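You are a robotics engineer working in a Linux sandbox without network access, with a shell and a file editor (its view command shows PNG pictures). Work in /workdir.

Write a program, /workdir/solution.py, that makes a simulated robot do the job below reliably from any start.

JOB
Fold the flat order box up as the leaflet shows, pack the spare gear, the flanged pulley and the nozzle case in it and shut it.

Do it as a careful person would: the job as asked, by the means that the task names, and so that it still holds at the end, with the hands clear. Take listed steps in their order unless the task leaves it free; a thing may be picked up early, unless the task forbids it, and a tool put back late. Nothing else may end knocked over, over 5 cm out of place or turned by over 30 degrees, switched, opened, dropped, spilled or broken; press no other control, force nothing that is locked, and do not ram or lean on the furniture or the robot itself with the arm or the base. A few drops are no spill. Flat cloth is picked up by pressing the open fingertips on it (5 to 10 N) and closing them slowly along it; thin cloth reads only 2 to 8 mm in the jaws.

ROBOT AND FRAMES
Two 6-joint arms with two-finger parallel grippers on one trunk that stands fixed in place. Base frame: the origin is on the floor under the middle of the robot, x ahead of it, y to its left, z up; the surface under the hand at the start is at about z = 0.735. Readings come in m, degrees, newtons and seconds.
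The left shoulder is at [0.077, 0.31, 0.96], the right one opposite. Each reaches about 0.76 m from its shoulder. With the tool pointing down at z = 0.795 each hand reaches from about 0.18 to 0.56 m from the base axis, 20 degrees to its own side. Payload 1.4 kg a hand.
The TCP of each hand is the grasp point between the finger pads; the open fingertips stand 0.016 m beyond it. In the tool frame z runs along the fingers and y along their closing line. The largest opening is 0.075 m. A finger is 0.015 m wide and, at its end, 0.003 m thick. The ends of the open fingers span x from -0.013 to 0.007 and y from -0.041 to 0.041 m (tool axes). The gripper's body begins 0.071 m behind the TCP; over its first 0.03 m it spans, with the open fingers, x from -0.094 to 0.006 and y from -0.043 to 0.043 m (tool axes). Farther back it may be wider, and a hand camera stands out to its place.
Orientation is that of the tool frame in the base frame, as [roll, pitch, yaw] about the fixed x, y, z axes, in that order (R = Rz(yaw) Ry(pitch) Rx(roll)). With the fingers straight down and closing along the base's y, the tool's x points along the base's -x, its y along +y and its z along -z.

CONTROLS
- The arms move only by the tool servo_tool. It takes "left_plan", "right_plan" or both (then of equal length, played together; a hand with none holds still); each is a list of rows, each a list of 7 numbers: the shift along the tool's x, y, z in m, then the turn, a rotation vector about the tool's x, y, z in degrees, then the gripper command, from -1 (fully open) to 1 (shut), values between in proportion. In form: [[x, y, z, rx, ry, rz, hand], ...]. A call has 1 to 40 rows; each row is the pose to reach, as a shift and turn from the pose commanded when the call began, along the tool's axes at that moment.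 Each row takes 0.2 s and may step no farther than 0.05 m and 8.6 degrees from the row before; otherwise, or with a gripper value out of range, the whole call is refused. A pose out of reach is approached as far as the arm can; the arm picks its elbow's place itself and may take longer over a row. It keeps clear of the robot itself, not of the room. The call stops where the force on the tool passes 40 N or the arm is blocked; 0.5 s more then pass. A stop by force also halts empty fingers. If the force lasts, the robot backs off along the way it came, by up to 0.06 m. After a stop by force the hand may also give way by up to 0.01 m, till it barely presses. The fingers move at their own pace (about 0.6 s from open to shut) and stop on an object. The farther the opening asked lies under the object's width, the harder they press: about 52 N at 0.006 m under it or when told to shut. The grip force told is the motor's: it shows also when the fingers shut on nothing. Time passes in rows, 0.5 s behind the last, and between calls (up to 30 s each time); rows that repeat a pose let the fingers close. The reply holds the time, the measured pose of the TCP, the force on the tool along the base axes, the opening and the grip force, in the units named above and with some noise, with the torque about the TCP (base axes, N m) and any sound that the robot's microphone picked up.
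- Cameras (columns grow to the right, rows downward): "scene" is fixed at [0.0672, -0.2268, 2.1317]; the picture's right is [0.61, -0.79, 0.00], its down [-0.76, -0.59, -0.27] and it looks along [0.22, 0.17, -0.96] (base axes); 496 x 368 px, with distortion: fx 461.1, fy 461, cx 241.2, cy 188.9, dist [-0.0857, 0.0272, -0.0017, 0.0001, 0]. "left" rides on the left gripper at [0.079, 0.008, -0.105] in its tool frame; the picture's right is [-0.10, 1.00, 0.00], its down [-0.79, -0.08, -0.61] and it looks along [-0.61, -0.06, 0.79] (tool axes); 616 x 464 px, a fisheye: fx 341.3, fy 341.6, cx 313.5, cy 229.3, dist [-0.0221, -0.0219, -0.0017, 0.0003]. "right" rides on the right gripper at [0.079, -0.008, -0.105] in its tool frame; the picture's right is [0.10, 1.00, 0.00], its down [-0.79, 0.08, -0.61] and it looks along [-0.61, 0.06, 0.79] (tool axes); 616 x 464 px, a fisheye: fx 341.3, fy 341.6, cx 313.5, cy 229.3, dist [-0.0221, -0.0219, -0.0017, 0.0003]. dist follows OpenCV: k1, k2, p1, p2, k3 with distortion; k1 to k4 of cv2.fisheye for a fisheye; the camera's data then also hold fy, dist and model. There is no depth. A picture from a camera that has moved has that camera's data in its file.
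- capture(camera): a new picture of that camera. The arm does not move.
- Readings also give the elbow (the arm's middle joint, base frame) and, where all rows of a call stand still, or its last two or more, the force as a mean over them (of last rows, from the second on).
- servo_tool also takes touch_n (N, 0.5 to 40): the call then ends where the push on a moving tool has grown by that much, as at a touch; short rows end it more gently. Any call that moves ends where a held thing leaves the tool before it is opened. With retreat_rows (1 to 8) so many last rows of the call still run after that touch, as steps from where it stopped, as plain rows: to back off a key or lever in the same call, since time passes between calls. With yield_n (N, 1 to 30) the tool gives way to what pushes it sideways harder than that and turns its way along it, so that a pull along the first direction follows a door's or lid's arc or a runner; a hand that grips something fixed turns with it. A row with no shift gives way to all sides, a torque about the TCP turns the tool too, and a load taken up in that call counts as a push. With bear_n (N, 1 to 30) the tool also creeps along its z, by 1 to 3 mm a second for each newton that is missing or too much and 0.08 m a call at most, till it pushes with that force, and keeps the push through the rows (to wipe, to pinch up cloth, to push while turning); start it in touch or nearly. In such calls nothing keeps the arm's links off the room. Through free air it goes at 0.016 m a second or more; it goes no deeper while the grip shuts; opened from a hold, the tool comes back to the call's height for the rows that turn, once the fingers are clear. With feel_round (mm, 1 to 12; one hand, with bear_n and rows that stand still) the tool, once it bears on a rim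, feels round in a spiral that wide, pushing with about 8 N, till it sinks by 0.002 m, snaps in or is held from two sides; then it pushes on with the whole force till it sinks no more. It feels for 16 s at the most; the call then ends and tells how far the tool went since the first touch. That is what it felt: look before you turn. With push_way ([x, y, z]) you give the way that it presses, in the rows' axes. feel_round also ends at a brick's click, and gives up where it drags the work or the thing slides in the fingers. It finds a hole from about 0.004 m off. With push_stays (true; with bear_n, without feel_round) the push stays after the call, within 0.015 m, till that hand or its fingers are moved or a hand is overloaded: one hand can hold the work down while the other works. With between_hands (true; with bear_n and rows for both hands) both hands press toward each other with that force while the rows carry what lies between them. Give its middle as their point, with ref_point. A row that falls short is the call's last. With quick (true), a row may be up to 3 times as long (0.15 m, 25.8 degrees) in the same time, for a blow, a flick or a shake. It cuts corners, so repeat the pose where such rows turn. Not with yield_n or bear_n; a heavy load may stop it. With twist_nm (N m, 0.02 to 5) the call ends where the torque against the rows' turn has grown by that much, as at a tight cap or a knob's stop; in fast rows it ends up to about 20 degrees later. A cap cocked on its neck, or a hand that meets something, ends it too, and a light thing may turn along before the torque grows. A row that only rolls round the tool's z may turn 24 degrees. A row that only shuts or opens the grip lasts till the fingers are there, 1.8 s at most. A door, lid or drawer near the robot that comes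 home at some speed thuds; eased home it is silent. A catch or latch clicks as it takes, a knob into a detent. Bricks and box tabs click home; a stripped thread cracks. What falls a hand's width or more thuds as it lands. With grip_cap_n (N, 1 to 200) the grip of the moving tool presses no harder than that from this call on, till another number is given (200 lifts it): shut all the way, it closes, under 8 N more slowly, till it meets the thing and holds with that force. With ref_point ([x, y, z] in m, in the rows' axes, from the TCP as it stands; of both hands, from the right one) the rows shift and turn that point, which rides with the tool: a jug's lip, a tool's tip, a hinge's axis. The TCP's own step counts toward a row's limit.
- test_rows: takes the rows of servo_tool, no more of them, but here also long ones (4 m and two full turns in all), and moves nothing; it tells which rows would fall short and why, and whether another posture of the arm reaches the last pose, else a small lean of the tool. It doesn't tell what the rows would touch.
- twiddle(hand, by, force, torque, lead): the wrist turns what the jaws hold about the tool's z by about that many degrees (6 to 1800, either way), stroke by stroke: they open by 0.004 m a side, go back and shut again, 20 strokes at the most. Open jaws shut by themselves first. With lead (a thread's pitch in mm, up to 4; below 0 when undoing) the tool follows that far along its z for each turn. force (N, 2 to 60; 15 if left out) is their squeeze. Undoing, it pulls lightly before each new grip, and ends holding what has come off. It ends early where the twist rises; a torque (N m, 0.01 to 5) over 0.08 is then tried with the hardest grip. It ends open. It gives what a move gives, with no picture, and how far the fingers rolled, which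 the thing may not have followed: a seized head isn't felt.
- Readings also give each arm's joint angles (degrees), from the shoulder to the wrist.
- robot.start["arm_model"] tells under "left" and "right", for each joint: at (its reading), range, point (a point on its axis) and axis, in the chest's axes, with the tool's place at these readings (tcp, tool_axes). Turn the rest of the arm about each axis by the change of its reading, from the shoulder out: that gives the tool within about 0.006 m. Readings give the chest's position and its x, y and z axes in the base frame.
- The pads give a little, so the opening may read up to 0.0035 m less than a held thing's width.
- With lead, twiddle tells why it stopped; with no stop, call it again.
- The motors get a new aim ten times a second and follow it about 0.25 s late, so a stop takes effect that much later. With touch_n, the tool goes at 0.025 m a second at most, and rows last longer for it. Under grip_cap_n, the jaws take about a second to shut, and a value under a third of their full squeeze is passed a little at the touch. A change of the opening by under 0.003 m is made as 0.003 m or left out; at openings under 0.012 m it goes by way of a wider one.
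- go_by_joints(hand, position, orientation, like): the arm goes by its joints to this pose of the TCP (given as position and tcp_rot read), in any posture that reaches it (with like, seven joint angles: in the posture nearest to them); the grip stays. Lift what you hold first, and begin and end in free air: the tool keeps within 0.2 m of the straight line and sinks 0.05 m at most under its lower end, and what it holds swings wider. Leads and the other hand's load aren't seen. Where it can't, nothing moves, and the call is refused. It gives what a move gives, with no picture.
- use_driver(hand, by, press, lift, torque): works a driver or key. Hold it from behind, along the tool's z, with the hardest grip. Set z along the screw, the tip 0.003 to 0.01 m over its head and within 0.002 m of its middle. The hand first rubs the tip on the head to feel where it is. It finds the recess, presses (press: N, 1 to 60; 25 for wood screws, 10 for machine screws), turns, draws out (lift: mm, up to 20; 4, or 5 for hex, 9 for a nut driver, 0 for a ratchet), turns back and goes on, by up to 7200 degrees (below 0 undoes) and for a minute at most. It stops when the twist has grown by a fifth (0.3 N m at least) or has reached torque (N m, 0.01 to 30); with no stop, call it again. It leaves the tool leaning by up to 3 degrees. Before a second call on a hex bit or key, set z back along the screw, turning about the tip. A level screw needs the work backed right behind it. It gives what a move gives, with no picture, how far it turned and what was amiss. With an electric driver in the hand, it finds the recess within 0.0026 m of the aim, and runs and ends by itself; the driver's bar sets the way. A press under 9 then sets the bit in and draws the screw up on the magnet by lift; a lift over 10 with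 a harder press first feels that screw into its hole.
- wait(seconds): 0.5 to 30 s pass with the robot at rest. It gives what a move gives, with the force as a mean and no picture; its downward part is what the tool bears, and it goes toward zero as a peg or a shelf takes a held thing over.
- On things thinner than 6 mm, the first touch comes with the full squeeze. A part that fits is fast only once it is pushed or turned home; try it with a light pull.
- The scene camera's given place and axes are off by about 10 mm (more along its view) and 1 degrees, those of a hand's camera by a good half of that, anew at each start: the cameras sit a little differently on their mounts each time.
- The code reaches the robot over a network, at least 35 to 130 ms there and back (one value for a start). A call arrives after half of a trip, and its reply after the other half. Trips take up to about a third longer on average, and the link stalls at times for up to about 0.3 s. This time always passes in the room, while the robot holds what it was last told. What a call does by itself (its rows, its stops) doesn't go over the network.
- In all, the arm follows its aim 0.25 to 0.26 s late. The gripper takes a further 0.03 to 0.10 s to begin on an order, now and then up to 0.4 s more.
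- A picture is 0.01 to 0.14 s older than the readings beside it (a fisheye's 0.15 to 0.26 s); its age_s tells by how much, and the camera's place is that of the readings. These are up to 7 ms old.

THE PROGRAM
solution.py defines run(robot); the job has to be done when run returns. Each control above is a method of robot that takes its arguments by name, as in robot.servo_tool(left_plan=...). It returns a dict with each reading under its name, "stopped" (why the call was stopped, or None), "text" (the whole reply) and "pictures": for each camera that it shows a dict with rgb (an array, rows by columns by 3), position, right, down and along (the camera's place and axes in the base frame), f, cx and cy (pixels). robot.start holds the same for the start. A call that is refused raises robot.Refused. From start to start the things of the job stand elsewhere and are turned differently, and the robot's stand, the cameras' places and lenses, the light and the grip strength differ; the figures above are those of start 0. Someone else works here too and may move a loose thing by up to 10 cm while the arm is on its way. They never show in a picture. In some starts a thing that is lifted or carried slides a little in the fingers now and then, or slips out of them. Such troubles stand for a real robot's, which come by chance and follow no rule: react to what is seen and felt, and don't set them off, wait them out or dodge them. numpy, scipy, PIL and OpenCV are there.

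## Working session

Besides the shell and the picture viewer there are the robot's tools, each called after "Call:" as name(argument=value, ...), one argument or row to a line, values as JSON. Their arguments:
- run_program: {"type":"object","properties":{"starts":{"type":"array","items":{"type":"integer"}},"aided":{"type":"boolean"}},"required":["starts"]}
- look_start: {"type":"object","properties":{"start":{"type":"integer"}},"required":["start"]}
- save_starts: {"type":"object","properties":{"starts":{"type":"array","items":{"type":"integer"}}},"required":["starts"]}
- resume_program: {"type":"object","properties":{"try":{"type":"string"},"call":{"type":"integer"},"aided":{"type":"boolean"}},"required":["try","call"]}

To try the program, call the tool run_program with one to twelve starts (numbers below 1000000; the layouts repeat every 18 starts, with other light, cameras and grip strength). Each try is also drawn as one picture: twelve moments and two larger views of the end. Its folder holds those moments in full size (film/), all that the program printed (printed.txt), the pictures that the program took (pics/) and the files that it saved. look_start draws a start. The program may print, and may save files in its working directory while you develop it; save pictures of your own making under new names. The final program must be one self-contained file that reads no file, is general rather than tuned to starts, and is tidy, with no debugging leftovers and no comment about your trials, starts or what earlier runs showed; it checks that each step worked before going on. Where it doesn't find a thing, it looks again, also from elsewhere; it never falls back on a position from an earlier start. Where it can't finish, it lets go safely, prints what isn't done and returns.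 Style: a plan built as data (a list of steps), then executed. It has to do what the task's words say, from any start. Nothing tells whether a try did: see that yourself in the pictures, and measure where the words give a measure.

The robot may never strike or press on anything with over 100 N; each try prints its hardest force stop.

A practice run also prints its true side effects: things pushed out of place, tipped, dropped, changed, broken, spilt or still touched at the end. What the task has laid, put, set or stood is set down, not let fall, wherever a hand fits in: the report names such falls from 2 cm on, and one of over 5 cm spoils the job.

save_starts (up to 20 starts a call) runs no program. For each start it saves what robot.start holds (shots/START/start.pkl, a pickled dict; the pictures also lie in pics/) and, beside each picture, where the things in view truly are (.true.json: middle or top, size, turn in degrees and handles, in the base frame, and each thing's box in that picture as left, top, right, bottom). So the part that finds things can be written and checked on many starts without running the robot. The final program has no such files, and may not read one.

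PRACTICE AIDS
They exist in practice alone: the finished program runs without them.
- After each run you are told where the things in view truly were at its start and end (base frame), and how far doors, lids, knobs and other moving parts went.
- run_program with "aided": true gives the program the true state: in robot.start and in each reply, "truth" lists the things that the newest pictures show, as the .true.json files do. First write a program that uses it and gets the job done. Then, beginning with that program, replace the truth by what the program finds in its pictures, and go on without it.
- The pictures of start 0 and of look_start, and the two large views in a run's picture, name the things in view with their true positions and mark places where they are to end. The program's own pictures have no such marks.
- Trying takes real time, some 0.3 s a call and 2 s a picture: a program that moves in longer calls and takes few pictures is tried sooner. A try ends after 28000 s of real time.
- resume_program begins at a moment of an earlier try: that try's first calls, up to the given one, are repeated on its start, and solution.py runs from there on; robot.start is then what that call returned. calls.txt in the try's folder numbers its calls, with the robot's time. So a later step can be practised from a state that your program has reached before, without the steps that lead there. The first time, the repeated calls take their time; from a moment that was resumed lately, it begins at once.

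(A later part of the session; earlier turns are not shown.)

```bash
cd /workdir && cat src/2_move.py
```

```text
# ---------------------------------------------------------------- moving

MOST_LEAD = 0.105, 15.5


class Trouble(Exception):
    """A step could not be done."""


@dataclass
class Way:
    """A pose to pass through. What is left out stays as it was.

    tip is the point between the fingertips, force what they are to exert, pace the longest step of a row.
    """
    tip: object = None
    rot: object = None
    width: float = None
    force: object = None
    moment: object = (0, 0, 0)
    pace: float = 0.02
    spin: float = 6.0
    rows: int = 1

    def but(self, **changes):
        return replace(self, **changes)

    def back(self, distance):
        return self.but(tip=self.tip - self.rot[:, 2] * distance)

    def up(self, height):
        return self.but(tip=self.tip + Z * height)


PARKS = {'left': Way(np.array([0.33, 0.28, 0.92]), attitude(-5, 5), OPEN),
         'right': Way(np.array([0.27, -0.44, 0.95]), attitude(-30), OPEN)}


class Hand:
    """One arm with its aim, the command that brings it there, and its last readings."""

    def __init__(self, start, name):
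        self.name, self.arm = name, Arm(start, name)
        self.q = self.arm.home
        self.sense(start)
        self.width = OPEN
        self.rest()

    def sense(self, reply):
        self.q = self.arm.solve(*read_pose(reply, self.name), np.array(reply[self.name + '_joint angles'])[JOINTS])[0]
        self.gap = reply[self.name + '_gripper_width']

    def rest(self):
        """Take the measured pose as the commanded one."""
        self.sent = self.aim = self.q
        self.drift, self.trim, self.force = np.zeros((3, 6))
        self.tip, self.rot = self.arm.true_pose(self.q)

    def learn(self, errors):
        """Take over a better estimate of the arm's errors; the joints' aim stays."""
        self.arm.errors = errors
        self.tip, self.rot = self.arm.true_pose(self.aim, load=self.arm.load(self.aim, self.force))

    def pose(self):
        return self.arm.true_pose(self.q, load=self.arm.load(self.q, self.force))

    def way(self):
        return Way(self.tip, self.rot)

    def push(self):
        """The force that the fingertips exert, as the joints' lag tells it."""
        jac = np.array([self.arm.torque(self.q, axis) for axis in np.eye(6)[:3]]).T
        weight = 1 / (FRICTION * STIFFNESS)
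        extra = (self.sent - self.q) * STIFFNESS - self.arm.torque(self.q, self.force)
        return self.force[:3] + np.linalg.lstsq(jac * weight[:, None], extra * weight, rcond=None)[0]

    def lead(self, q, force):
        """How far the command has to lie beyond the hand for it to exert a force, in m and in degrees."""
        here, ahead = self.arm.chain(q), self.arm.chain(q + self.arm.torque(q, force) / STIFFNESS)
        return np.linalg.norm([ahead[0] - here[0], to_vector(ahead[1] @ here[1].T)], axis=1)

    def trace(self, ways):
        """Rows of (joint aim, opening, force) along straight lines through the ways."""
        rows, q = [], self.aim
        for way in ways:
            start = self.tip, self.rot, self.width, self.force
            given = way.tip, way.rot, way.width, None if way.force is None else np.r_[way.force, way.moment]
            tip, rot, width, force = (old if new is None else np.array(new, float) for old, new in zip(start, given))
            spin = to_vector(rot @ start[1].T)
            count = int(np.ceil(max(way.rows, np.linalg.norm(tip - start[0]) / way.pace,
                                    np.linalg.norm(spin) / way.spin, np.linalg.norm(force - start[3]) / 3)))
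            for part in np.arange(1, count + 1) / count:
                point, effort = start[0] + (tip - start[0]) * part, start[3] + (force - start[3]) * part
                effort = effort / max(1, *self.lead(q, effort) / MOST_LEAD)
                q, miss = self.arm.solve_true(point, from_vector(spin * part) @ start[1], q, effort)
                allowed = np.clip(q, self.arm.low, self.arm.high)
                if miss > 0.002 or np.abs(q - allowed).max() > 5:
                    raise Trouble('the %s hand cannot reach %s' % (self.name, point.round(3).tolist()))
                rows.append((allowed, start[2] + (width - start[2]) * part, effort))
            self.tip, self.rot, self.width, self.force = tip, rot, width, force
        return rows

    def sweep(self, way, width):
        """Rows that take the joints evenly to a pose, for long ways through free air."""
        tip, rot = way.tip, way.rot
        goal = self.arm.posture(tip, rot)
        if goal is None:
            raise Trouble('the %s hand cannot reach %s' % (self.name, tip.round(3).tolist()))
        goal = np.clip(self.arm.solve_true(tip, rot, goal)[0], self.arm.low, self.arm.high)
        count = int(np.ceil(max(1, np.abs((goal - self.aim) / [4, 4, 6, 7, 7, 7]).max())))
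        rows = [(self.aim + (goal - self.aim) * part, width, np.zeros(6)) for part in np.arange(1, count + 1) / count]
        self.tip, self.rot, self.width, self.force = tip, rot, width, np.zeros(6)
        return rows

    def above(self, way, height):
        """The pose raised to a height, or as far toward it as the arm reaches."""
        rise = max(0, height - way.tip[2])
        while rise > 0.01 and self.arm.ease(way.tip + Z * rise, way.rot) < 4:
            rise -= 0.01
        return way.up(rise)

    def route(self, ways, height):
        """Rows that rise to a height, cross over some poses and come down to the last."""
        start, rows = self.aim, self.trace([self.above(self.way(), height).but(force=[0, 0, 0], pace=0.03)])
        try:
            for way in ways:
                self.aim = rows[-1][0]
                rows += self.sweep(self.above(way, height), self.width if ways[-1].width is None else ways[-1].width)
            self.aim = rows[-1][0]
            return rows + self.trace([Way(ways[-1].tip)])
        finally:
            self.aim = start

    def commands(self, rows):
        """Joint commands for rows, leading the aim by what friction and the wanted force take."""
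        out = []
        for q, width, force in rows:
            step = q - self.aim
            self.drift = np.clip(self.drift + step / 0.15, -1, 1)
            self.trim = self.trim * np.exp(-np.abs(step).max() / 15)
            self.aim = q
            out.append((q + self.drift * FRICTION + self.trim + self.arm.torque(q, force) / STIFFNESS, width))
        return out

    def plan(self, commands):
        """Joint commands as the rows of one call."""
        rows, (place, axes) = [], self.arm.chain(self.sent)[:2]
        for self.sent, width in commands:
            tcp, rot = self.arm.chain(self.sent)[:2]
            grip = np.clip(1 - 2 * width / OPEN, -1, 1)
            rows.append(np.r_[axes.T @ (tcp - place), to_vector(axes.T @ rot), grip].tolist())
        return rows

    def correct(self):
        """Lead the joints that have come to rest beside their aim a little farther."""
        miss = self.aim - self.q
        way = np.where(np.abs(miss) > [0.08, 0.1, 0.1, 0.15, 0.15, 0.3], np.sign(miss), 0)
        onward = way * self.drift > 0
        self.trim = self.trim + np.where(onward, 0.8, 0.2) * miss * np.abs(way)
        self.drift = np.where(onward | (way == 0), self.drift, 0.5 * way)


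def short_rows(plans):
    """Joint commands of equal length for all hands, each list led by the present one, in steps that a row may take."""
    length = max(map(len, plans.values()))
    plans = {hand: [(hand.sent, plan[0][1])] + plan + plan[-1:] * (length - len(plan)) for hand, plan in plans.items()}
    rows = {hand: plan[:1] for hand, plan in plans.items()}
    for k in range(length):
        parts = 1
        for hand, plan in plans.items():
            a, b = hand.arm.chain(plan[k][0]), hand.arm.chain(plan[k + 1][0])
            parts = max(parts, np.linalg.norm(a[0] - b[0]) / 0.045, np.linalg.norm(to_vector(a[1].T @ b[1])) / 8)
        for hand, plan in plans.items():
            rows[hand] += [(q, plan[k + 1][1]) for q in between(plan[k][0], plan[k + 1][0], int(np.ceil(parts)))]
    return rows


class Rig:
    """Both arms."""

    def __init__(self, robot):
        self.robot = robot
        self.hands = {name: Hand(robot.start, name) for name in HANDS}
        self.left, self.right = self.hands['left'], self.hands['right']
        self.reply, self.clicks = robot.start, 0

    def other(self, hand):
        return self.left if hand is self.right else self.right

    def call(self, control, **arguments):
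        try:
            self.reply = getattr(self.robot, control)(**arguments)
        except self.robot.Refused as refusal:
            raise Trouble('a move was refused: %s' % refusal) from None
        self.clicks += self.reply['text'].count('click')
        for hand in self.hands.values():
            hand.sense(self.reply)

    def send(self, plans, **options):
        """Play joint commands, {hand: [(joints, opening)]}, in as few calls as the limits allow."""
        rows = short_rows(plans)
        for first in range(1, max(map(len, rows.values())), 40):
            self.call('servo_tool', **options,
                      **{hand.name + '_plan': hand.plan(part[first:first + 40]) for hand, part in rows.items()})
            why, text = self.reply['stopped'], self.reply['text']
            row = re.search(r'row (\d+)', why or text)
            last = first + int(row.group(1)) - 1 if row else first
            if why and 'left the tool' in why:
                remainder = {hand: rows[hand][last:] if hand in rows else [(hand.sent, hand.width)]
                             for hand in self.hands.values()}
                for hand in remainder:
                    hand.sent = hand.q
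                return self.send(remainder, **options)
            if why:
                for hand in self.hands.values():
                    hand.rest()
                raise Trouble('a move was stopped: %s' % why)
            if 'short by' in text:
                for hand, part in rows.items():
                    hand.rest()
                    hand.sent = (part[last][0] + part[last - (hand.name + ' hand out' in text)][0]) / 2
                raise Trouble('a move fell short')

    def rebase(self, hand):
        """Make the pose at which a hand stands free its commanded pose."""
        place, rot, angles = (self.reply[hand.name + key] for key in ('_position', '_tcp_rot', '_joint angles'))
        q = hand.q
        self.call('go_by_joints', hand=hand.name, position=place, orientation=rot, like=angles)
        hand.rest()
        hand.sent = q

    def move(self, hand, *ways, settle=0, **options):
        self.send({hand: hand.commands(hand.trace(ways))}, **options)
        self.settle(hand, settle)

    def travel(self, hand, way, height, settle=0):
        """Cross over to a pose; go higher up or round about if the other arm is in the way."""
        others, routes = self.other(hand).arm.hull(self.other(hand).sent), []
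        for route in ([way], height), ([way], height + 0.06), ([PARKS[hand.name], way], height):
            spaces = [space_between(hand.arm.hull(q), others) for q, *_ in copy(hand).route(*route)]
            routes.append((min(spaces), route))
            if min(spaces) > min(0.03, spaces[0], spaces[-1]) - 0.004:
                break
        self.send({hand: hand.commands(hand.route(*max(routes, key=lambda pair: pair[0])[1]))})
        self.settle(hand, settle)

    def both(self, left, right, **options):
        self.send({hand: hand.commands(hand.trace(ways)) for hand, ways in ((self.left, left), (self.right, right))},
                  **options)

    def settle(self, hand, times, within=0.001):
        for _ in range(times):
            if np.linalg.norm(hand.pose()[0] - hand.tip) < within:
                break
            hand.correct()
            self.send({hand: hand.commands([(hand.aim, hand.width, hand.force)])})
```

```bash
cd /workdir && cat src/3_see.py
```

```text
# ---------------------------------------------------------------- what is known

ARM = {'left': slice(0, len(ERROR_MEAN)), 'right': slice(len(ERROR_MEAN), 2 * len(ERROR_MEAN))}
BOX = slice(2 * len(ERROR_MEAN), 2 * len(ERROR_MEAN) + 3 + len(CREASES))
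PLACE = BOX.start + np.arange(3)
ANGLE = {name: BOX.start + 3 + index for index, name in enumerate(CREASES)}


class Belief:
    """The errors of both arms and the state of the box, with their covariance."""

    def __init__(self):
        self.mean = np.r_[ERROR_MEAN, ERROR_MEAN, np.zeros(3 + len(CREASES))]
        self.cov = np.diag(np.r_[ERROR_SPREAD, ERROR_SPREAD, np.full(3 + len(CREASES), 0.2)] ** 2)

    def reset(self, index, mean, spread):
        """Forget what is known of some values."""
        index = np.arange(len(self.mean))[index]
        self.cov[index], self.cov[:, index] = 0, 0
        self.mean[index], self.cov[index, index] = mean, np.square(spread)

    def but(self, index, mean, spread):
        other = Belief()
        other.mean, other.cov = self.mean.copy(), self.cov.copy()
        other.reset(index, mean, spread)
        return other

    def loosen(self, index, spread):
        self.cov[index, index] += np.square(spread)

    def spread(self, index):
        return np.sqrt(np.diag(self.cov)[index])

    def root(self):
        values, vectors = np.linalg.eigh(self.cov)
        return vectors * np.sqrt(np.maximum(values, 1e-12))

    def fused(self, slopes, misses):
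        """The belief after measurements of unit noise, given by their slopes and by how far the mean misses them."""
        root, after = self.root(), Belief()
        scaled = slopes @ root
        inner = np.linalg.inv(np.eye(len(root)) + scaled.T @ scaled)
        after.mean = self.mean + root @ inner @ scaled.T @ misses
        after.cov = root @ inner @ root.T
        return after


# ---------------------------------------------------------------- the box's edges

CUT, CREASE, SLOT = range(3)
SLOTS = [((34, -69), (68, -69)), ((-68, -69), (-34, -69))]


def box_edges():
    """Short pieces of the card's lines: their kind, panel, middle and half length, on the flat blank."""
    def pieces(a, b):
        count = round(np.hypot(*np.subtract(b, a)) / 12)
        half = np.r_[np.subtract(b, a), 0] / max(1, 2 * count)
        return [(np.r_[a, CARD / 2] + half * (2 * k + 1), half) for k in range(count)]

    def on_crease(point, name):
        _, origin, way, outline = PANELS[name]
        ends = [corner @ np.flip(way) for corner in np.array(outline) if abs((corner - origin) @ way) < 0.2]
        return abs((point[:2] - origin) @ way) < 0.2 and min(ends) < point[:2] @ np.flip(way) < max(ends)

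    rows = [(SLOT, 0, *piece) for slot in SLOTS for piece in pieces(*slot)]
    for index, (name, (parent, _, _, outline)) in enumerate(PANELS.items()):
        for a, b in zip(outline, outline[1:] + outline[:1]):
            for middle, half in pieces(a, b):
                if not any(PANELS[child][0] == name and on_crease(middle, child) for child in CREASES):
                    rows.append((CREASE if parent and on_crease(middle, name) else CUT, index, middle, half))
    return [np.array(column) for column in zip(*rows)]


def lineage(name):
    return [name] + lineage(PANELS[name][0]) if name else []


EDGE_KIND, EDGE_PANEL, EDGE_MIDDLE, EDGE_HALF = box_edges()
PARENT = np.array([list(PANELS).index(parent or name) for name, (parent, *_) in PANELS.items()])
RIDES = np.array([[crease in lineage(name) for crease in CREASES] for name in PANELS])
SLABS = [np.unique(ConvexHull([(*corner, z) for corner in outline for z in (0, CARD)]).equations.round(6), axis=0)
         for *_, outline in PANELS.values()]


def hidden(box, eye, points):
    """Which points lie behind a panel."""
    behind = np.zeros(len(points), bool)
    for name, planes in zip(PANELS, SLABS):
        near, far = (box.local(p, name) @ planes[:, :3].T + planes[:, 3] + 0.4 for p in (eye, points))
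        cross = near / (near - far + 1e-9)
        enter = np.where(near > 0, np.where(far > 0, 2, cross), 0).max(1)
        behind |= enter < np.where((near <= 0) & (far > 0), cross, 1).min(1)
    return behind


def screened(balls, eye, points):
    """Which points lie behind one of the balls."""
    sight, centres = points - eye, balls[:, :3] - eye
    part = np.clip(centres @ sight.T / (sight * sight).sum(1), 0, 1)
    return (np.linalg.norm(part[..., None] * sight - centres[:, None], axis=2) < balls[:, 3:]).any(0)


def visible_edges(box, eye):
    """The pieces of line that show from a point: middle, half length, panel, and whether each is a dark streak."""
    rots, shifts = (np.array(part) for part in zip(*(box.frames[name] for name in PANELS)))
    middle = np.einsum('nij,nj->ni', rots[EDGE_PANEL], EDGE_MIDDLE) * MM + shifts[EDGE_PANEL]
    half = np.einsum('nij,nj->ni', rots[EDGE_PANEL], EDGE_HALF) * MM
    own = rots[EDGE_PANEL, :, 2]
    normal = unit(own + (EDGE_KIND == CREASE)[:, None] * rots[PARENT[EDGE_PANEL], :, 2] + 1e-9)
    cosine = np.maximum(0.5, (normal * own).sum(1, keepdims=True))
    streak = (EDGE_KIND != CUT) & (cosine[:, 0] > 0.98)
    upper, lower = middle + normal / cosine * CARD / 2 * MM, middle - normal * CARD / 2 * MM
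    above, below = ~hidden(box, eye, upper), ~hidden(box, eye, lower) & ~streak
    sight = eye - middle
    apart = np.abs((unit(np.cross(half, sight)) * (upper - lower)).sum(1)) / np.linalg.norm(sight, axis=1)
    merged = above & below & (apart < 0.007)
    upper[merged] = middle[merged]
    index = np.r_[np.flatnonzero(above), np.flatnonzero(below & ~merged)]
    return np.r_[upper[above], lower[below & ~merged]], half[index], EDGE_PANEL[index], streak[index]


# ---------------------------------------------------------------- a hand camera's picture

FINGER = np.array([(x, y, -back) for back, *span, thick in ((0, -7, 5, 2.5), (28, -28, 7, 7), (63, -54, 9, 20),
                                                            (79, -60, 10, 23)) for x in span for y in (0, thick)]) * MM
PALM = np.array(list(product((-94, 0), np.linspace(-47, 47, 5), (-80, -112)))) * MM
REACH = 48


@dataclass
class Lines:
    """Pieces of line in a picture, with the pixels to a mm, their shifts with the state, and how much each counts."""
    centre: np.ndarray
    along: np.ndarray
    across: np.ndarray
    streak: np.ndarray
    scale: np.ndarray
    slopes: np.ndarray
    weight: np.ndarray


class View:
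    """A hand camera's picture, and how the box would show in it for a given state."""

    def __init__(self, picture, hand, other):
        self.picture, self.arm, self.errors = picture, hand.arm, ARM[hand.name]
        place, rot = lens_pose(picture)
        rot = rot @ self.arm.mount[1].T
        self.q = self.arm.solve(place - rot @ self.arm.mount[0], rot, hand.q)[0]
        self.load = self.arm.load(self.q, hand.force)
        self.twists = self.lens_twists(self.arm.errors)
        self.free, self.balls = self.free_pixels(hand.gap), other.arm.true_hull(other.q)
        levels = np.log(picture['rgb'].astype(np.float32) + 4)
        tint = levels[..., 0] - levels[..., 2]
        smooth = cv2.GaussianBlur(tint, (0, 0), 1.5)
        usual = np.median(np.r_[smooth[self.free & (smooth > 0.25)], 0.6])
        brown = (smooth > 0.45 * usual) & (smooth < 1.7 * usual)
        self.layers = np.dstack([levels.mean(2), 0.7 * tint, self.free, brown]).astype(np.float32)

    def lens(self, errors):
        tip, rot = self.arm.true_pose(self.q, errors, self.load)
        place, axes = self.arm.true_mount(errors)
        return tip + rot @ place, rot @ axes

    def lens_twists(self, errors):
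        """How the world seems to shift and turn with each of the arm's errors."""
        eye, axes = self.lens(errors)
        moved = [self.lens(errors + 0.01 * step) for step in np.eye(len(errors))]
        spins = np.radians([to_vector(rot @ axes.T) for _, rot in moved])
        return -100 * np.c_[[place - eye for place, _ in moved] - np.cross(spins, eye), spins]

    def pixels(self, state, points):
        eye, axes = self.lens(state[self.errors])
        return project(self.picture, (points - eye) @ axes)

    def free_pixels(self, gap):
        """Where neither the lens's rim nor the hand itself is in the way."""
        taken = np.uint8(cv2.blur(self.picture['rgb'].max(2), (5, 5)) < 7)
        cv2.circle(taken, (taken.shape[1] // 2, taken.shape[0] // 2), taken.shape[1] // 2, 0, -1)
        place, axes = self.arm.true_mount()
        for part in PALM, FINGER + Y * gap / 2, (FINGER + Y * gap / 2) * [1, -1, 1]:
            cv2.fillConvexPoly(taken, cv2.convexHull(np.int32(project(self.picture, (part - place) @ axes))), 1)
        return cv2.dilate(taken, np.ones((9, 9))) == 0

    def sample(self, pixels):
        flat = pixels.reshape(len(pixels), -1, 2).astype(np.float32)
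        return cv2.remap(self.layers, flat, None, cv2.INTER_LINEAR).reshape(*pixels.shape[:-1], -1)

    def lines(self, box, eye, axes):
        """The box's pieces of line that show from a camera pose."""
        found = visible_edges(box, eye)
        shown = self.sample(project(self.picture, (found[0] - eye) @ axes)[:, None])[:, 0, 2] > 0.9
        points, halves, panels, streaks = (part[shown & ~screened(self.balls, eye, found[0])] for part in found)
        centre = project(self.picture, (points - eye) @ axes)
        slope = np.stack([project(self.picture, (points + 1e-5 * axis - eye) @ axes) - centre for axis in np.eye(3)], 2)
        along = np.einsum('nij,nj->ni', slope, halves) * 1e5
        length = np.linalg.norm(along, axis=1, keepdims=True) + 1e-9
        across, along = along[:, ::-1] * [1, -1] / length, along * np.clip(length, 4, 14) / length
        pull = np.einsum('ni,nij->nj', across, slope) * 1e5
        wrench = np.c_[pull, np.cross(points, pull)]
        slopes = np.zeros((len(points), BOX.stop))
        slopes[:, self.errors] = wrench @ self.twists.T
        slopes[:, BOX] = wrench @ box.twists().T * np.c_[np.ones((len(points), 3)), RIDES[panels]]
        apart = centre - centre[:, None]
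        overlap = np.maximum(0, 1 - np.abs(np.einsum('nmi,ni->nm', apart, unit(along + 1e-9))) / np.clip(2 * length, 8, 28))
        crowd = (overlap * np.exp(-(np.einsum('nmi,ni->nm', apart, across) / 4) ** 2)).sum(1)
        return Lines(centre, along, across, streaks, np.linalg.norm(pull, axis=1) * MM, slopes,
                     np.minimum(1, length[:, 0] / 4) / crowd)

    def marks(self, lines):
        """Steps or dark streaks beside each piece of line: how far off they lie, and the odds that each is the line."""
        offsets = np.arange(-REACH, REACH + 1)
        strips = self.sample(lines.centre[:, None, None] + offsets[:, None, None] * lines.across[:, None, None]
                             + np.linspace(-1, 1, 11)[:, None] * lines.along[:, None, None])
        light, tint, free, brown = np.moveaxis(strips.mean(2), 2, 0)
        steps = np.hypot(*(gaussian_filter1d(layer, 1, order=1) - gaussian_filter1d(layer, 4, order=1)
                           for layer in (light, tint))) * 3.3
        dips = np.array([gaussian_filter1d(light, width, order=2) * 3 * width ** 2 for width in (1.2, 2, 3.3)])
        dips = dips[np.digitize(lines.scale, (1.2, 2.2)), np.arange(len(light))]
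        signal = np.where(lines.streak[:, None], dips, steps)
        fit = (minimum_filter1d(free, 5) > 0.95) & (maximum_filter1d(brown, 7) > 0.7)
        peaks = np.where(fit & (signal >= maximum_filter1d(signal, 3)), signal, 0)[:, 1:-1].clip(0)
        rows, best = np.arange(len(signal))[:, None], np.argsort(-peaks, axis=1)[:, :8]
        before, at, after = (signal[rows, best + shift] for shift in range(3))
        marks = offsets[best + 1] + 0.5 * (before - after) / np.minimum(before - 2 * at + after, -1e-9)
        height = peaks[rows, best]
        rivals = np.minimum(1, peaks[:, None] / (height[..., None] + 1e-9)) ** 3
        return marks, np.log(2 * REACH / (1 + rivals.sum(2)) * height ** 3 / (height ** 3 + 0.04 ** 3) + 1e-9)


MISS = 0.3


@dataclass
class Match:
    """Lines that shift in proportion to a state of unit covariance, each belonging to one of its marks or to none."""
    slopes: np.ndarray
    marks: np.ndarray
    gains: np.ndarray
    noise: np.ndarray
    weight: np.ndarray

    def propose(self, order, slack, beam=30):
        """A likely state, found by taking the lines one by one and keeping the best few choices."""
        size = self.slopes.shape[1]
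        means, covs, scores = np.zeros((1, size)), np.eye(size)[None], np.zeros(1)
        probes = self.slopes[order[:12]].T
        for line in order:
            lever = covs @ self.slopes[line]
            variance = (lever @ self.slopes[line] + self.noise[line] ** 2 + slack ** 2)[:, None]
            misses = self.marks[line] - (means @ self.slopes[line])[:, None]
            odds = self.gains[line] - 0.5 * (misses ** 2 / variance + np.log(2 * np.pi * variance))
            odds = scores[:, None] + self.weight[line] * np.c_[odds, np.full(len(means), np.log(MISS))]
            old, mark = np.divmod(np.argsort(-odds, axis=None)[:3 * beam], odds.shape[1])
            gain = lever[old] / variance[old] * (mark < misses.shape[1])[:, None]
            means = means[old] + gain * misses[old, mark % misses.shape[1], None]
            cells = np.round(means @ probes / 4) @ np.sqrt(np.arange(probes.shape[1]) + 2.1)
            kept = np.sort(np.unique(cells, return_index=True)[1])[:beam]
            old = old[kept]
            means, covs, scores = means[kept], covs[old] - gain[kept, :, None] * lever[old, None], odds[old, mark[kept]]
        return means[0]

    def refine(self, state, slack):
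        """The nearest best state: its score, itself, and each line's odds, weight and wanted shift."""
        for extra in slack, slack / 2, 0, 0:
            width = np.hypot(self.noise, extra)[:, None]
            odds = np.exp(self.gains - 0.5 * ((self.marks - (self.slopes @ state)[:, None]) / width) ** 2) / (2.5 * width)
            total = odds.sum(1) + MISS
            weight = np.sqrt(self.weight * odds.sum(1) / total / 3) / width[:, 0]
            shifts = (odds * self.marks).sum(1) / (odds.sum(1) + 1e-12)
            scaled = self.slopes * weight[:, None]
            state = np.linalg.solve(np.eye(len(state)) + scaled.T @ scaled, scaled.T @ (shifts * weight))
        return self.weight @ np.log(total) / 3 - state @ state / 2, state, total, weight, shifts


@dataclass
class Fit:
    """A belief after a picture, how well it explains the picture, and the share of its lines that were found."""
    belief: Belief
    score: float = 0
    share: float = 0
    lines: float = 0


def fit_box(view, belief, guess):
    """Lay the box's lines on the picture, beginning near a guess."""
    state, chance = guess.mean, np.random.default_rng(0)
    for prior, slack, proposals in (guess, 3, 4), (guess, 1.5, 2), (belief, 1, 0), (belief, 0, 0):
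        lines = view.lines(Box(state[BOX]), *view.lens(state[view.errors]))
        if len(lines.weight) < 5:
            return Fit(belief)
        root, shifts, (marks, gains) = prior.root(), lines.slopes @ (state - prior.mean), view.marks(lines)
        _, sizes, axes = np.linalg.svd(lines.slopes @ root, full_matrices=False)
        basis = root @ axes[sizes > min(0.5, 0.5 * sizes[0])].T
        match = Match(lines.slopes @ basis, marks + shifts[:, None], gains, np.hypot(0.8, 0.5 * lines.scale), lines.weight)
        starts = [np.linalg.lstsq(match.slopes, shifts, rcond=None)[0]] + [
            match.propose(np.argsort(chance.exponential(1 / lines.weight))[:60], slack / 2) for _ in range(proposals)]
        score, best, total, weight, shifts = max((match.refine(start, slack) for start in starts), key=lambda r: r[0])
        state = prior.mean + basis @ best
    return Fit(belief.fused(lines.slopes * weight[:, None], shifts * weight), score,
               np.average(total > 1, weights=lines.weight), lines.weight.sum())


def best_fit(view, belief, earlier):
    """Fit the box as expected, shifted, as it was earlier, and with other angles of each crease that is in doubt."""
    doubts = [index for index in ANGLE.values() if belief.spread(index) > 3.5]
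    expected, spread = belief.mean[doubts], np.maximum(6, belief.spread(doubts))

    def attempt(best, prior, guess, cost):
        fit = fit_box(view, prior, guess)
        return replace(fit, score=fit.score - cost) if fit.score - cost > best.score else best

    def bend(best, angles, narrow):
        return attempt(best, belief.but(doubts, angles, spread), belief.but(doubts, angles, np.where(narrow, 3.5, spread)),
                       1 + np.minimum(0.5 * ((angles - expected) / spread) ** 2, 4).sum())

    best = fit_box(view, belief, belief)
    for angles in between(expected, earlier[doubts], int(np.abs(earlier[doubts] - expected).max(initial=0) / 15)):
        best = bend(best, angles, False)
    for single, index in zip(np.eye(len(doubts), dtype=bool), doubts):
        for angle in range(-20, 121, 14) if belief.spread(index) > 7 else belief.mean[index] + np.array([-8, 8]):
            best = bend(best, np.where(single, angle, best.belief.mean[doubts]), single)
    shifted = belief.but(doubts, best.belief.mean[doubts], spread)
    shifted.loosen(PLACE, [12, 12, 4])
    return attempt(best, shifted, shifted, 6)


def doubt_left(view, belief, way, creases):
    """How unsure the angles of some creases would stay after a look from a pose, a slanting view counting most."""
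    place, axes = view.arm.true_mount()
    lines = view.lines(Box(belief.mean[BOX]), way.tip + way.rot @ place, way.rot @ axes)
    index = [ANGLE[name] for name in creases]
    slopes = lines.slopes / np.hypot(0.8, 0.5 * lines.scale)[:, None]
    slopes[:, index] /= np.hypot(1, np.linalg.norm(slopes[:, index], axis=1, keepdims=True) / 0.5)
    after = belief.fused(slopes * np.sqrt(lines.weight / 3)[:, None], np.zeros(len(slopes)))
    return np.log(after.spread(index) + 0.3).mean()


def line_maps(view):
    """For each of twelve directions, how much more a line shows near a pixel than round about."""
    light, tint, free, brown = np.moveaxis(view.layers, 2, 0)
    usable = cv2.erode(free, np.ones((11, 11))) * cv2.dilate(brown, np.ones((7, 7)))
    y, x = np.mgrid[-10:11, -10:11]
    maps = []
    for cos, sin in polar(np.arange(0, 180, 15)).T:
        along, across = x * cos + y * sin, y * cos - x * sin
        bell = np.exp(-0.5 * ((along / 4) ** 2 + (across / 1.4) ** 2))
        step, dip = bell * across, bell * (across ** 2 - np.average(across ** 2, weights=bell))
        step, dip = step * 2 / np.abs(step).sum(), dip * 2 / np.abs(dip).sum()
        signal = np.maximum(np.hypot(cv2.filter2D(light, -1, step), cv2.filter2D(tint, -1, step)),
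                            1.5 * cv2.filter2D(light, -1, dip))
        near = cv2.GaussianBlur(cv2.dilate(usable * signal / (signal + 0.04), np.ones((7, 7))), (0, 0), 2)
        maps.append(np.pad((near - cv2.GaussianBlur(near, (0, 0), 14))[1:-1, 1:-1] * usable[1:-1, 1:-1], 1))
    return np.array(maps)


def search_box(view, belief, swing):
    """Look for the box far round its believed place, and turned by up to swing degrees."""
    maps, (eye, axes) = line_maps(view), view.lens(belief.mean[view.errors])
    steps, yaws = np.arange(-133, 134, 7), np.arange(-swing, swing, 3.5)
    shifts = np.float32(np.array(list(product(steps, steps, [0]))) * MM @ axes)[:, None]
    scores = []
    for yaw in yaws:
        middles, halves = visible_edges(Box(belief.mean[BOX] + yaw * np.eye(BOX.stop - BOX.start)[2]), eye)[:2]
        a, b = (project(view.picture, np.float32((ends[::2] - eye) @ axes) + shifts)
                for ends in (middles - halves, middles + halves))
        column, row = np.clip((a + b + 1) / 2, 0, np.array(maps.shape[:0:-1]) - 1).astype(int).T
        scores.append(maps[np.round(heading((b - a).T) / 15).astype(int) % 12, row, column].sum(0))
    scores = np.reshape(scores, (len(yaws), len(steps), len(steps)))
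    peaks = np.where(scores == maximum_filter(scores, 5), scores, -np.inf)
    fits = []
    for k, i, j in zip(*np.unravel_index(np.argsort(-peaks, axis=None)[:6], peaks.shape)):
        place = belief.mean[PLACE] + [steps[i], steps[j], yaws[k]]
        fits.append(fit_box(view, belief.but(PLACE, place, [60, 60, 30]), belief.but(PLACE, place, [8, 8, 3])))
    return max(fits, key=lambda fit: fit.score)


def see_fingertips(view, belief, gap):
    """The belief after measuring where the open fingertips show in their own camera; None if they are not clear."""
    def corners(errors):
        place, axes = view.arm.true_mount(errors)
        return project(view.picture, (np.array([[0.0045, s * (gap / 2 + 0.002), 0] for s in (1, -1)]) - place) @ axes)

    errors, found = belief.mean[view.errors], []
    for column, row in corners(errors).round().astype(int):
        window = view.layers[row - 35:row + 45, column - 40:column + 40]
        tint = cv2.resize(cv2.GaussianBlur(window[..., 1], (0, 0), 0.6), None, fx=4, fy=4, interpolation=cv2.INTER_CUBIC)
        labels = cv2.connectedComponents(np.uint8(tint < np.percentile(tint, (3, 60)).mean()))[1]
        rows, columns = np.nonzero(labels == np.bincount(labels[-1], minlength=2)[1:].argmax() + 1)
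        if not 24 < rows.min(initial=999) < 260 or window[:rows.min() // 4, :, 3].mean() < 0.97:
            return None
        if np.ptp(columns[rows < rows.min() + 40]) > 60 or np.ptp(columns[rows < rows.min() + 16]) < 8:
            return None
        found.append([columns[rows < rows.min() + 8].mean() / 4 + column - 40.4, rows.min() / 4 + row - 35.25])
    for _ in range(2):
        slopes = np.zeros((4, len(belief.mean)))
        slopes[:, view.errors] = np.array([(corners(errors + 0.01 * step) - corners(errors)).ravel() * 100
                                           for step in np.eye(len(errors))]).T
        misses = (found - corners(errors)).ravel() + slopes[:, view.errors] @ (errors - belief.mean[view.errors])
        after = belief.fused(slopes, misses)
        errors = after.mean[view.errors]
    surprise = np.sum(np.linalg.solve(belief.root(), after.mean - belief.mean) ** 2)
    return after if surprise + np.sum((found - corners(errors)) ** 2) < 22 else None


# ---------------------------------------------------------------- the parts

@dataclass
class Part:
    """A part's length and width, the height of the middle of its coloured body, and a test for its colour."""
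    length: float
    width: float
    height: float
    colour: object


@dataclass
class Sighting:
    """The point under the middle of a part, and the heading of its longer side."""
    foot: np.ndarray
    yaw: float


PARTS = {
    'spare gear': Part(0.043, 0.043, 0.009, lambda red, blue: (blue > 0.3) & (red > 0.02)),
    'flanged pulley': Part(0.044, 0.044, 0.009, lambda red, blue: (red < -0.4) & (blue > -0.25)),
    'nozzle case': Part(0.06, 0.038, 0.013, lambda red, blue: (red > 0.52) & (blue < -0.1)),
}
BOARD = 0.011


def see_part(view, part):
    """Where a part lies on the table, the board or the box's floor, if the picture shows it."""
    red, green, blue = np.moveaxis(np.log(cv2.GaussianBlur(view.picture['rgb'].astype(np.float32), (0, 0), 1) + 4), 2, 0)
    mask = cv2.morphologyEx(np.uint8(part.colour(red - green, blue - green) & view.free), cv2.MORPH_OPEN, np.ones((3, 3)))
    outlines = cv2.findContours(cv2.morphologyEx(mask, cv2.MORPH_CLOSE, np.ones((7, 7))), cv2.RETR_EXTERNAL,
                                cv2.CHAIN_APPROX_NONE)[0]
    eye, axes = view.lens(view.arm.errors)
    for outline in sorted(outlines, key=cv2.contourArea, reverse=True)[:6]:
        rays = sight_lines(view.picture, outline[:, 0]) @ axes.T
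        rim = outline[:, 0] + 0.5 * (outline[:, 0] - outline[:, 0].mean(0))
        free, brown = view.sample(rim[:, None])[:, 0, 2:].T
        base = TABLE + (CARD * MM / 2 if free @ brown > 0.7 * free.sum() else BOARD)
        if rays[:, 2].max() < -0.3:
            points = eye + rays * (base + part.height - eye[2]) / rays[:, 2:]
            centre, sides, angle = cv2.minAreaRect(np.float32(points[:, :2]))
            if 0.25 < np.prod(sides) / part.length / part.width < 2.3 and 0.27 < centre[0] < 0.68 and abs(centre[1]) < 0.6:
                return Sighting(np.r_[centre, base], angle + 90 * (sides[1] > sides[0]))
    return None
```

```bash
cd /workdir && sed -n 1,330p src/4_steps.py
```

```text
# ---------------------------------------------------------------- poses on the box

SLACK = [0, 0, 0]


def sole(rot):
    """How far the lowest corner of the shut fingertips lies under the point between them."""
    return -min((rot @ [x, y, 0])[2] for x in (-0.007, 0.005) for y in (-0.0025, 0.0025))


def touch_pose(box, spot, bearing, tilt, roll=0):
    """Fingertips set down on a spot (x, y, z in the box's frame)."""
    rot = attitude(box.yaw + bearing, tilt, roll)
    return Way(box.at(spot) + Z * sole(rot), rot)


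def pinch_pose(box, panel, angle, along, out, lean, flip):
    """Fingers on both faces of a panel, pointing at its crease."""
    hinge, flat, normal, axis = box.hinge(panel, along)
    outward, normal = turn(axis, angle) @ flat, turn(axis, angle) @ normal
    return Way(hinge + outward * out * MM, frame(normal * flip, turn(normal, lean) @ -outward))


def front_pose(box, point, tilt, gap, lean, force=(0, 0), moment=0):
    """Fingers astride the front wall, the inner one at a point (mm inward of the front crease, and up)."""
    across, pointing = box.way(turn(X, tilt) @ Y), box.way(turn(X, tilt) @ -Z)
    tip = box.at([0, point[0] + PANELS['front'][1][1], point[1]]) - across * gap * MM / 2
    return Way(tip, frame(-across, turn(across, lean) @ pointing), gap * MM, box.way(np.r_[0, force]),
               box.way(-X) * moment, pace=0.006)


def tipped(box, way, angle):
    """A pose that rides with the tray as it is tipped over its front edge."""
    tilt, edge = turn(box.way(X), angle), box.at([0, -78, 0])
    return way.but(tip=edge + tilt @ (way.tip - edge), rot=tilt @ way.rot)


def wall_pose(box, press=0):
    """Fingers pinching the finished front wall."""
    return front_pose(box, (8.5, 22), 0, 10, 30).but(width=None, force=-press * Z, pace=0.02)


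def flap_pose(box, angles, along, lean, flip):
    back, lid, flap = angles
    return pinch_pose(box.bent({'back': back, 'lid': lid}), 'flap', flap, along, 20, lean, flip)


# ---------------------------------------------------------------- holding and moving the box

def steady(job, hand, spot, bearing, tilt, roll=0, press=9):
    """Hold the box down with shut fingertips."""
    if job.holds.get(hand) == spot:
        return
    job.release(hand)

    def pose():
        return touch_pose(job.box, spot, bearing, tilt, roll).but(width=0)

    job.near(hand, pose().up(0.015))
    job.move(hand, pose().but(pace=0.004), Way(force=-press * Z))
    job.holds[hand] = spot


def take_wall(job):
    """Hold the tray by its front wall with the left hand."""
    hand = job.left
    if job.holds.get(hand) != 'wall':
        job.release(hand)
        job.near(hand, wall_pose(job.box).back(0.045).but(width=0.04), height=TABLE + 0.085)
        job.move(hand, wall_pose(job.box).but(pace=0.01), Way(width=0, rows=4))
        job.holds[hand] = 'wall'
    if not 0.006 < hand.gap < 0.016:
        raise Trouble('the left hand does not hold the front wall')


def carry_tray(job, place):
    job.park(job.right)
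    take_wall(job)
    box = job.box
    job.move(job.left, *[wall_pose(box.toward(place, part), 0.5).but(spin=5) for part in np.linspace(0, 1, 6)],
             wall_pose(box.toward(place), 8))
    job.expect(place=place, shift=5)


def carry_blank(job, place):
    """Pinch the raised right side and take the card to a place by it."""
    hand, panel = job.right, 'right side'
    job.park(job.left)
    job.release(hand)
    start = job.box.angle[panel]
    slope = max(start, min(start + 22, 80))

    def pose(box, angle, along, lean, flip):
        return pinch_pose(box, panel, angle, along, 26, lean, flip).but(spin=4)

    def entry(along, lean, flip):
        way, under = pose(job.box, slope, along, lean, flip), 48 * polar(slope - job.box.angle[panel])[1] - 7
        return way.but(tip=way.tip - way.rot[:, 1] * flip * max(0, under) * MM, width=0.03, pace=0.008)

    last, *option = job.choose(
        hand, product((min(slope, start + 10), max(slope, 80)), (-40, 0, 40), range(-30, 31, 15), (1, -1)),
        lambda last, *o: [entry(*o).back(0.04)] + [pose(job.box.toward(place, part), slope + (last - slope) * part, *o)
                                                   for part in (0, 0.5, 1)],
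        cost=lambda last, along, lean, flip: 0.2 * last + 0.1 * abs(along) + 0.1 * abs(lean), enough=15)
    job.near(hand, entry(*option).back(0.04), within=0.03)
    box = job.box
    job.move(hand, entry(*option).back(0.03), settle=1)
    job.move(hand, entry(*option), Way(width=0.008, rows=2), pose(box, slope, *option).but(width=0, rows=2), Way(rows=2))
    job.holds[hand] = 'side'
    if hand.gap < 0.0015:
        raise Trouble('the right side is not in the fingers')
    job.move(hand, *[pose(box.toward(place, part), slope + (last - slope) * part, *option).but(force=-Z)
                     for part in np.linspace(0, 1, 6)], Way(force=SLACK), settle=2)
    job.expect({panel: (last, 6)}, place, shift=5)


def slide_blank(job, place):
    """Press the fingertips on the floor and draw the flat card over the table."""
    hand = job.right
    job.park(job.left)
    job.release(hand)

    def pose(box, x, y, bearing, tilt):
        return touch_pose(box, (x, y, CARD), bearing, tilt).but(width=0.05)

    option = job.choose(hand, product((0, 40), (0, 30), range(0, 360, 30), (0, 15, 30)),
                        lambda *o: [pose(job.box.toward(place, part), *o) for part in (0, 1)],
                        cost=lambda x, y, bearing, tilt: 0.05 * (x + y) + 0.1 * tilt)
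    job.near(hand, pose(job.box, *option).up(0.03), within=0.03)
    start, end = pose(job.box, *option), pose(job.box.toward(place), *option)
    pull = unit(end.tip - start.tip) * 3.5
    job.move(hand, start.up(0.005).but(pace=0.01), start.but(pace=0.003), Way(force=-9 * Z), Way(force=pull - 9 * Z),
             end.but(pace=0.01), Way(force=-9 * Z))
    job.move(hand, Way(force=SLACK), end.up(0.07))
    job.expect(place=place, shift=8)
    job.look(hand)


# ---------------------------------------------------------------- sides and ears

def rise(box, panel):
    return box.angle[panel] + (box.angle['inner'] if panel == 'top' else 0)


def prise(job, panel):
    """Start a panel off the table: one finger pins the card, the other grips the panel's edge, and the hand rocks."""
    hand, rock = job.right, 33
    length, spots, inset, press = (53.2, (-18, 18), 2.5, 22) if panel == 'top' else (48, (-45, 0, 45), 0, 19)
    job.park(job.left)
    job.release(hand)
    start = np.radians(max(0, rise(job.box, panel)))
    behind = 69 - length * np.cos(start)

    def pose(angle, span, along, lean, flip, push=0, share=0, draw=0):
        hinge, flat, normal, axis = job.box.hinge(panel, along)
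        across, up = turn(axis, angle) @ flat, turn(axis, angle) @ normal
        pin = hinge + (normal * CARD / 2 - flat * (behind - inset)) * MM
        return Way(pin + across * span / 2, frame(across * flip, turn(across, lean) @ -up),
                   force=-push * Z - draw * flat, moment=np.cross(across * span * (share - 0.5), -push * Z))

    def span_at(angle):
        slope = np.arctan2(length * np.sin(start), behind + length * np.cos(start))
        sight = slope + np.radians(angle)
        return (behind * np.cos(sight) + np.sqrt(length ** 2 - (behind * np.sin(sight)) ** 2)) * np.cos(slope) * MM

    option = job.choose(hand, product(spots, (-15, -8, 0, 8, 15), (1, -1)),
                        lambda *o: [pose(angle, 0.07, *o) for angle in (0, rock)],
                        cost=lambda along, lean, flip: 0.4 * abs(lean), enough=25)
    job.near(hand, pose(-2.3, OPEN, *option).up(0.015 + length * MM * np.sin(start)).but(width=OPEN))
    down = pose(-2.3, OPEN, *option)
    job.move(hand, down.up(0.005).but(pace=0.006), settle=2)
    job.move(hand, down.but(pace=0.003), pose(-2.3, OPEN, *option, 5, 0.5), pose(-2.3, OPEN, *option, press, 0.4))
    job.move(hand, Way(width=0.05), pose(-2.3, 0.068, *option, press, 0.4).but(rows=3), grip_cap_n=10)
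    job.move(hand, pose(-2.3, 0.068, *option, press, 0.15).but(rows=4))
    lead = hand.gap - span_at(0) - 0.005
    job.move(hand, *[pose(angle, span_at(angle), *option, np.interp(angle, (11, rock), (press, 15)), draw=4)
                     .but(width=span_at(angle) + lead, spin=9) for angle in np.linspace(0, rock, 9)])
    job.move(hand, Way(width=OPEN, force=SLACK),
             Way(hand.tip + Z * 0.05 + job.box.hinge(panel)[1] * 0.005, pose(10, 0.07, *option).rot), grip_cap_n=200)
    job.expect({'top': (12, 6), 'inner': (2, 2)} if panel == 'top' else {panel: (20 + 0.6 * np.degrees(start), 12)})
    job.glance(hand, panel)


def fold_side(job, panel):
    """Push a side up and far over with the shut fingers, and press it there until the crease has set."""
    hand = job.right
    steady(job, job.left, (5, -105, CARD), 95, 48, -90, press=15)
    job.release(hand)

    def pose(angle, along, tilt, lean, flip, start, press=0, clear=0):
        hinge, flat, normal, axis = job.box.hinge(panel, along)
        tilt, out = tilt * np.clip((110 - angle) / 40, 0, 1), 39 if angle < 80 else 42
        outward, inner = turn(axis, angle) @ flat, turn(axis, angle) @ normal
        across, up = turn(axis, tilt) @ flat, turn(axis, tilt) @ normal
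        if angle >= 90 + tilt:
            lever, tip = out, outward * out - inner * (2.5 + 1.5 * polar(angle)[1])
        else:
            lever, tip = 48, outward * 48 - inner * 1.5 + across * 3.5 - up * (48 - out)
        push = turn(axis, max(angle + 90, min(150, angle + 125))) @ flat
        moment = 0.14 * np.clip((angle - start) / (15 + 0.6 * start), 0, 1)
        return Way(hinge + (tip + across * clear) * MM, frame(across * flip, turn(across, lean) @ -up), 0,
                   push * moment / (lever * MM * (push @ inner)) + press * (turn(axis, 258) @ flat), pace=0.008)

    start = job.box.angle[panel]
    option = job.choose(hand, product((-20, 0, 20), (-10, 0, 10), (-15, 0, 15), (1, -1)),
                        lambda *o: [pose(angle, *o, start, clear=8) for angle in (start, 90, 145)],
                        cost=lambda along, tilt, lean, flip: 0.2 * abs(tilt + 10) + 0.1 * abs(lean) + 0.05 * abs(along))
    job.near(hand, pose(start, *option, start, clear=10).up(0.03))
    start = job.box.angle[panel]
    job.move(hand, pose(start, *option, start, clear=8), settle=1)
    job.move(hand, *[pose(angle, *option, start) for angle in np.linspace(start, 138, 10)],
             pose(142, *option, start, press=7).but(rows=2))
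    before, downward = hand.pose()[0], turn(job.box.hinge(panel)[3], 145) @ Z
    for _ in range(10):
        job.move(hand, pose(150, *option, start, press=21).but(rows=3))
        if (hand.pose()[0] - before) @ downward > 0.005:
            break
    job.move(hand, *[pose(angle, *option, start).but(force=SLACK, pace=0.012) for angle in (138, 120, 100, 80)],
             pose(75, *option, start).up(0.06).but(force=SLACK, pace=0.02))
    side = panel.split()[0]
    job.expect({panel: (87, 8), side + ' front ear': (-14, 6), side + ' back ear': (-14, 6)})
    job.glance(hand, panel, side + ' front ear', side + ' back ear')


def fold_ear(job, panel, lean, flip, farthest, hold):
    """Pinch an ear from above and roll it round its crease."""
    hand, side = job.right, PANELS[panel][0]
    steady(job, job.left, *hold)
    job.release(hand)

    def pose(angle):
        box = job.box.bent({side: 91})
        axis = box.hinge(panel)[3]
        upward = np.sign(axis[2])
        way = pinch_pose(box, panel, angle, 6 * upward, 45, 0, flip)
        closing = way.rot[:, 1]
        return way.but(rot=frame(closing, turn(closing * flip, lean) @ (-axis * upward)), spin=8)

    def entry():
        start = max(-4, job.box.angle[panel])
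        return start, pose(start).but(width=min(OPEN, 0.036 + 0.002 * (start - job.box.angle[panel])), pace=0.01)

    job.near(hand, entry()[1].up(0.04))
    start, way = entry()
    job.move(hand, way.up(0.03), way, Way(width=0, rows=5))
    job.move(hand, *[pose(angle) for angle in np.linspace(start, farthest, 12)])
    job.move(hand, *[pose(angle) for angle in np.linspace(farthest, 96, 6)], Way(width=0.02, rows=3),
             pose(96).up(0.055))
    job.expect({panel: (84, 10)}, loosen={side: 2})
    job.glance(hand, panel, side)


# ---------------------------------------------------------------- the double front wall

FRONT_MOMENT, TOP_MOMENT = 0.19, 0.125


def strip_point(front, curl, out):
    """A point on the outside of the inner wall, seen along the creases, in mm from the front crease."""
    top = front + min(90, max(0.7 * curl, curl - 13))
    return ([0, CARD / 2] + 48 * polar(180 - front) + 7 * polar(180 - top) + out * polar(180 - front - curl)
            + CARD / 2 * polar(270 - front - curl))


def moment_of(lever, force):
    return (lever[1] * force[0] - lever[0] * force[1]) * MM


def pin_floor(job):
    job.release(job.left)
    steady(job, job.right, (0, 40, CARD), -102, 44, press=18)


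def curl_front(job):
    """Push the inner wall up by its edge, so that it stays standing."""
    hand = job.left
    pin_floor(job)

    def path():
        def edge(curl, depth, push, tilt=20, clear=0):
            point = strip_point(0, curl, 46.2) + depth * polar(tilt - 90) - [3.3 + clear, 0]
            return front_pose(job.box, point, tilt, 0, 12, (push, 0))

        start = rise(job.box, 'top')
        rising = [edge(start, 4.5, 0, clear=8), edge(start, 4.5, 1.5)]
        rising += [edge(*row) for row in ((22, 4.5, 4.5), (35, 5, 6), (50, 6, 6), (62, 8, 5.5, 14)) if row[0] > start]
        return rising + [front_pose(job.box, (y, z), 5, 0, 12, force) for y, z, force in (
            (-58, 36, (5, -1.5)), (-46, 34, (5, -1)), (-34, 32, (4.5, -1)), (-24, 30, (4, -1.5)),
            (-45, 32, (1.5, 0)), (-65, 32, (0, 0)), (-80, 32, (0, 0)))]

    job.near(hand, path()[0].up(0.025))
    ways = path()
    job.move(hand, ways[0].up(0.01), settle=2)
    job.move(hand, ways[0].but(pace=0.004), settle=1)
    job.move(hand, *ways[1:], Way(ways[-1].tip + Z * 0.06 - job.box.way(Y) * 0.02))
    job.expect({'top': (58, 12), 'inner': (2, 2), 'front': (0.5, 1.5)})
    job.glance(hand, 'top')


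def lift_front(job):
    """Pinch the standing inner wall and draw the front wall up by it."""
    hand = job.left
    pin_floor(job)

    def path():
        start, ways = rise(job.box, 'top'), []
        for front, slope, share in ((0, start, 0), (15, start + 12, 1), (30, 82, 1), (45, 89, 1), (60, 93, 1),
                                    (78, 95, 1), (55, 92, 0.4), (38, 90, 0)):
            point = strip_point(front, slope - front, 26) - CARD / 2 * polar(270 - slope)
            spring = TOP_MOMENT * (slope - front - start) / 67
            force = polar(90 - front) * (FRONT_MOMENT * share - spring) / 0.048
            ways.append(front_pose(job.box, point, 90 - slope, 0, 20, force,
                                   spring - moment_of(point - 48 * polar(180 - front), force)))
        return ways

    job.near(hand, path()[0].back(0.04).but(width=0.03))
    ways = path()
    job.move(hand, ways[0].but(width=0.03, pace=0.008), Way(width=0, rows=4))
    job.move(hand, *ways[1:])
    job.move(hand, Way(width=0.04, force=SLACK, rows=3), hand.way().up(0.06))
    job.expect({'front': (36, 10), 'top': (50, 10), 'inner': (2, 2)})
    job.glance(hand, 'front', 'top')


def follow(job, hand, ways, axes):
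    """Go through poses one by one, and make up along some axes for what the hand fell behind at the last."""
    bias = np.zeros(3)
    for way, along in zip(ways, axes):
```

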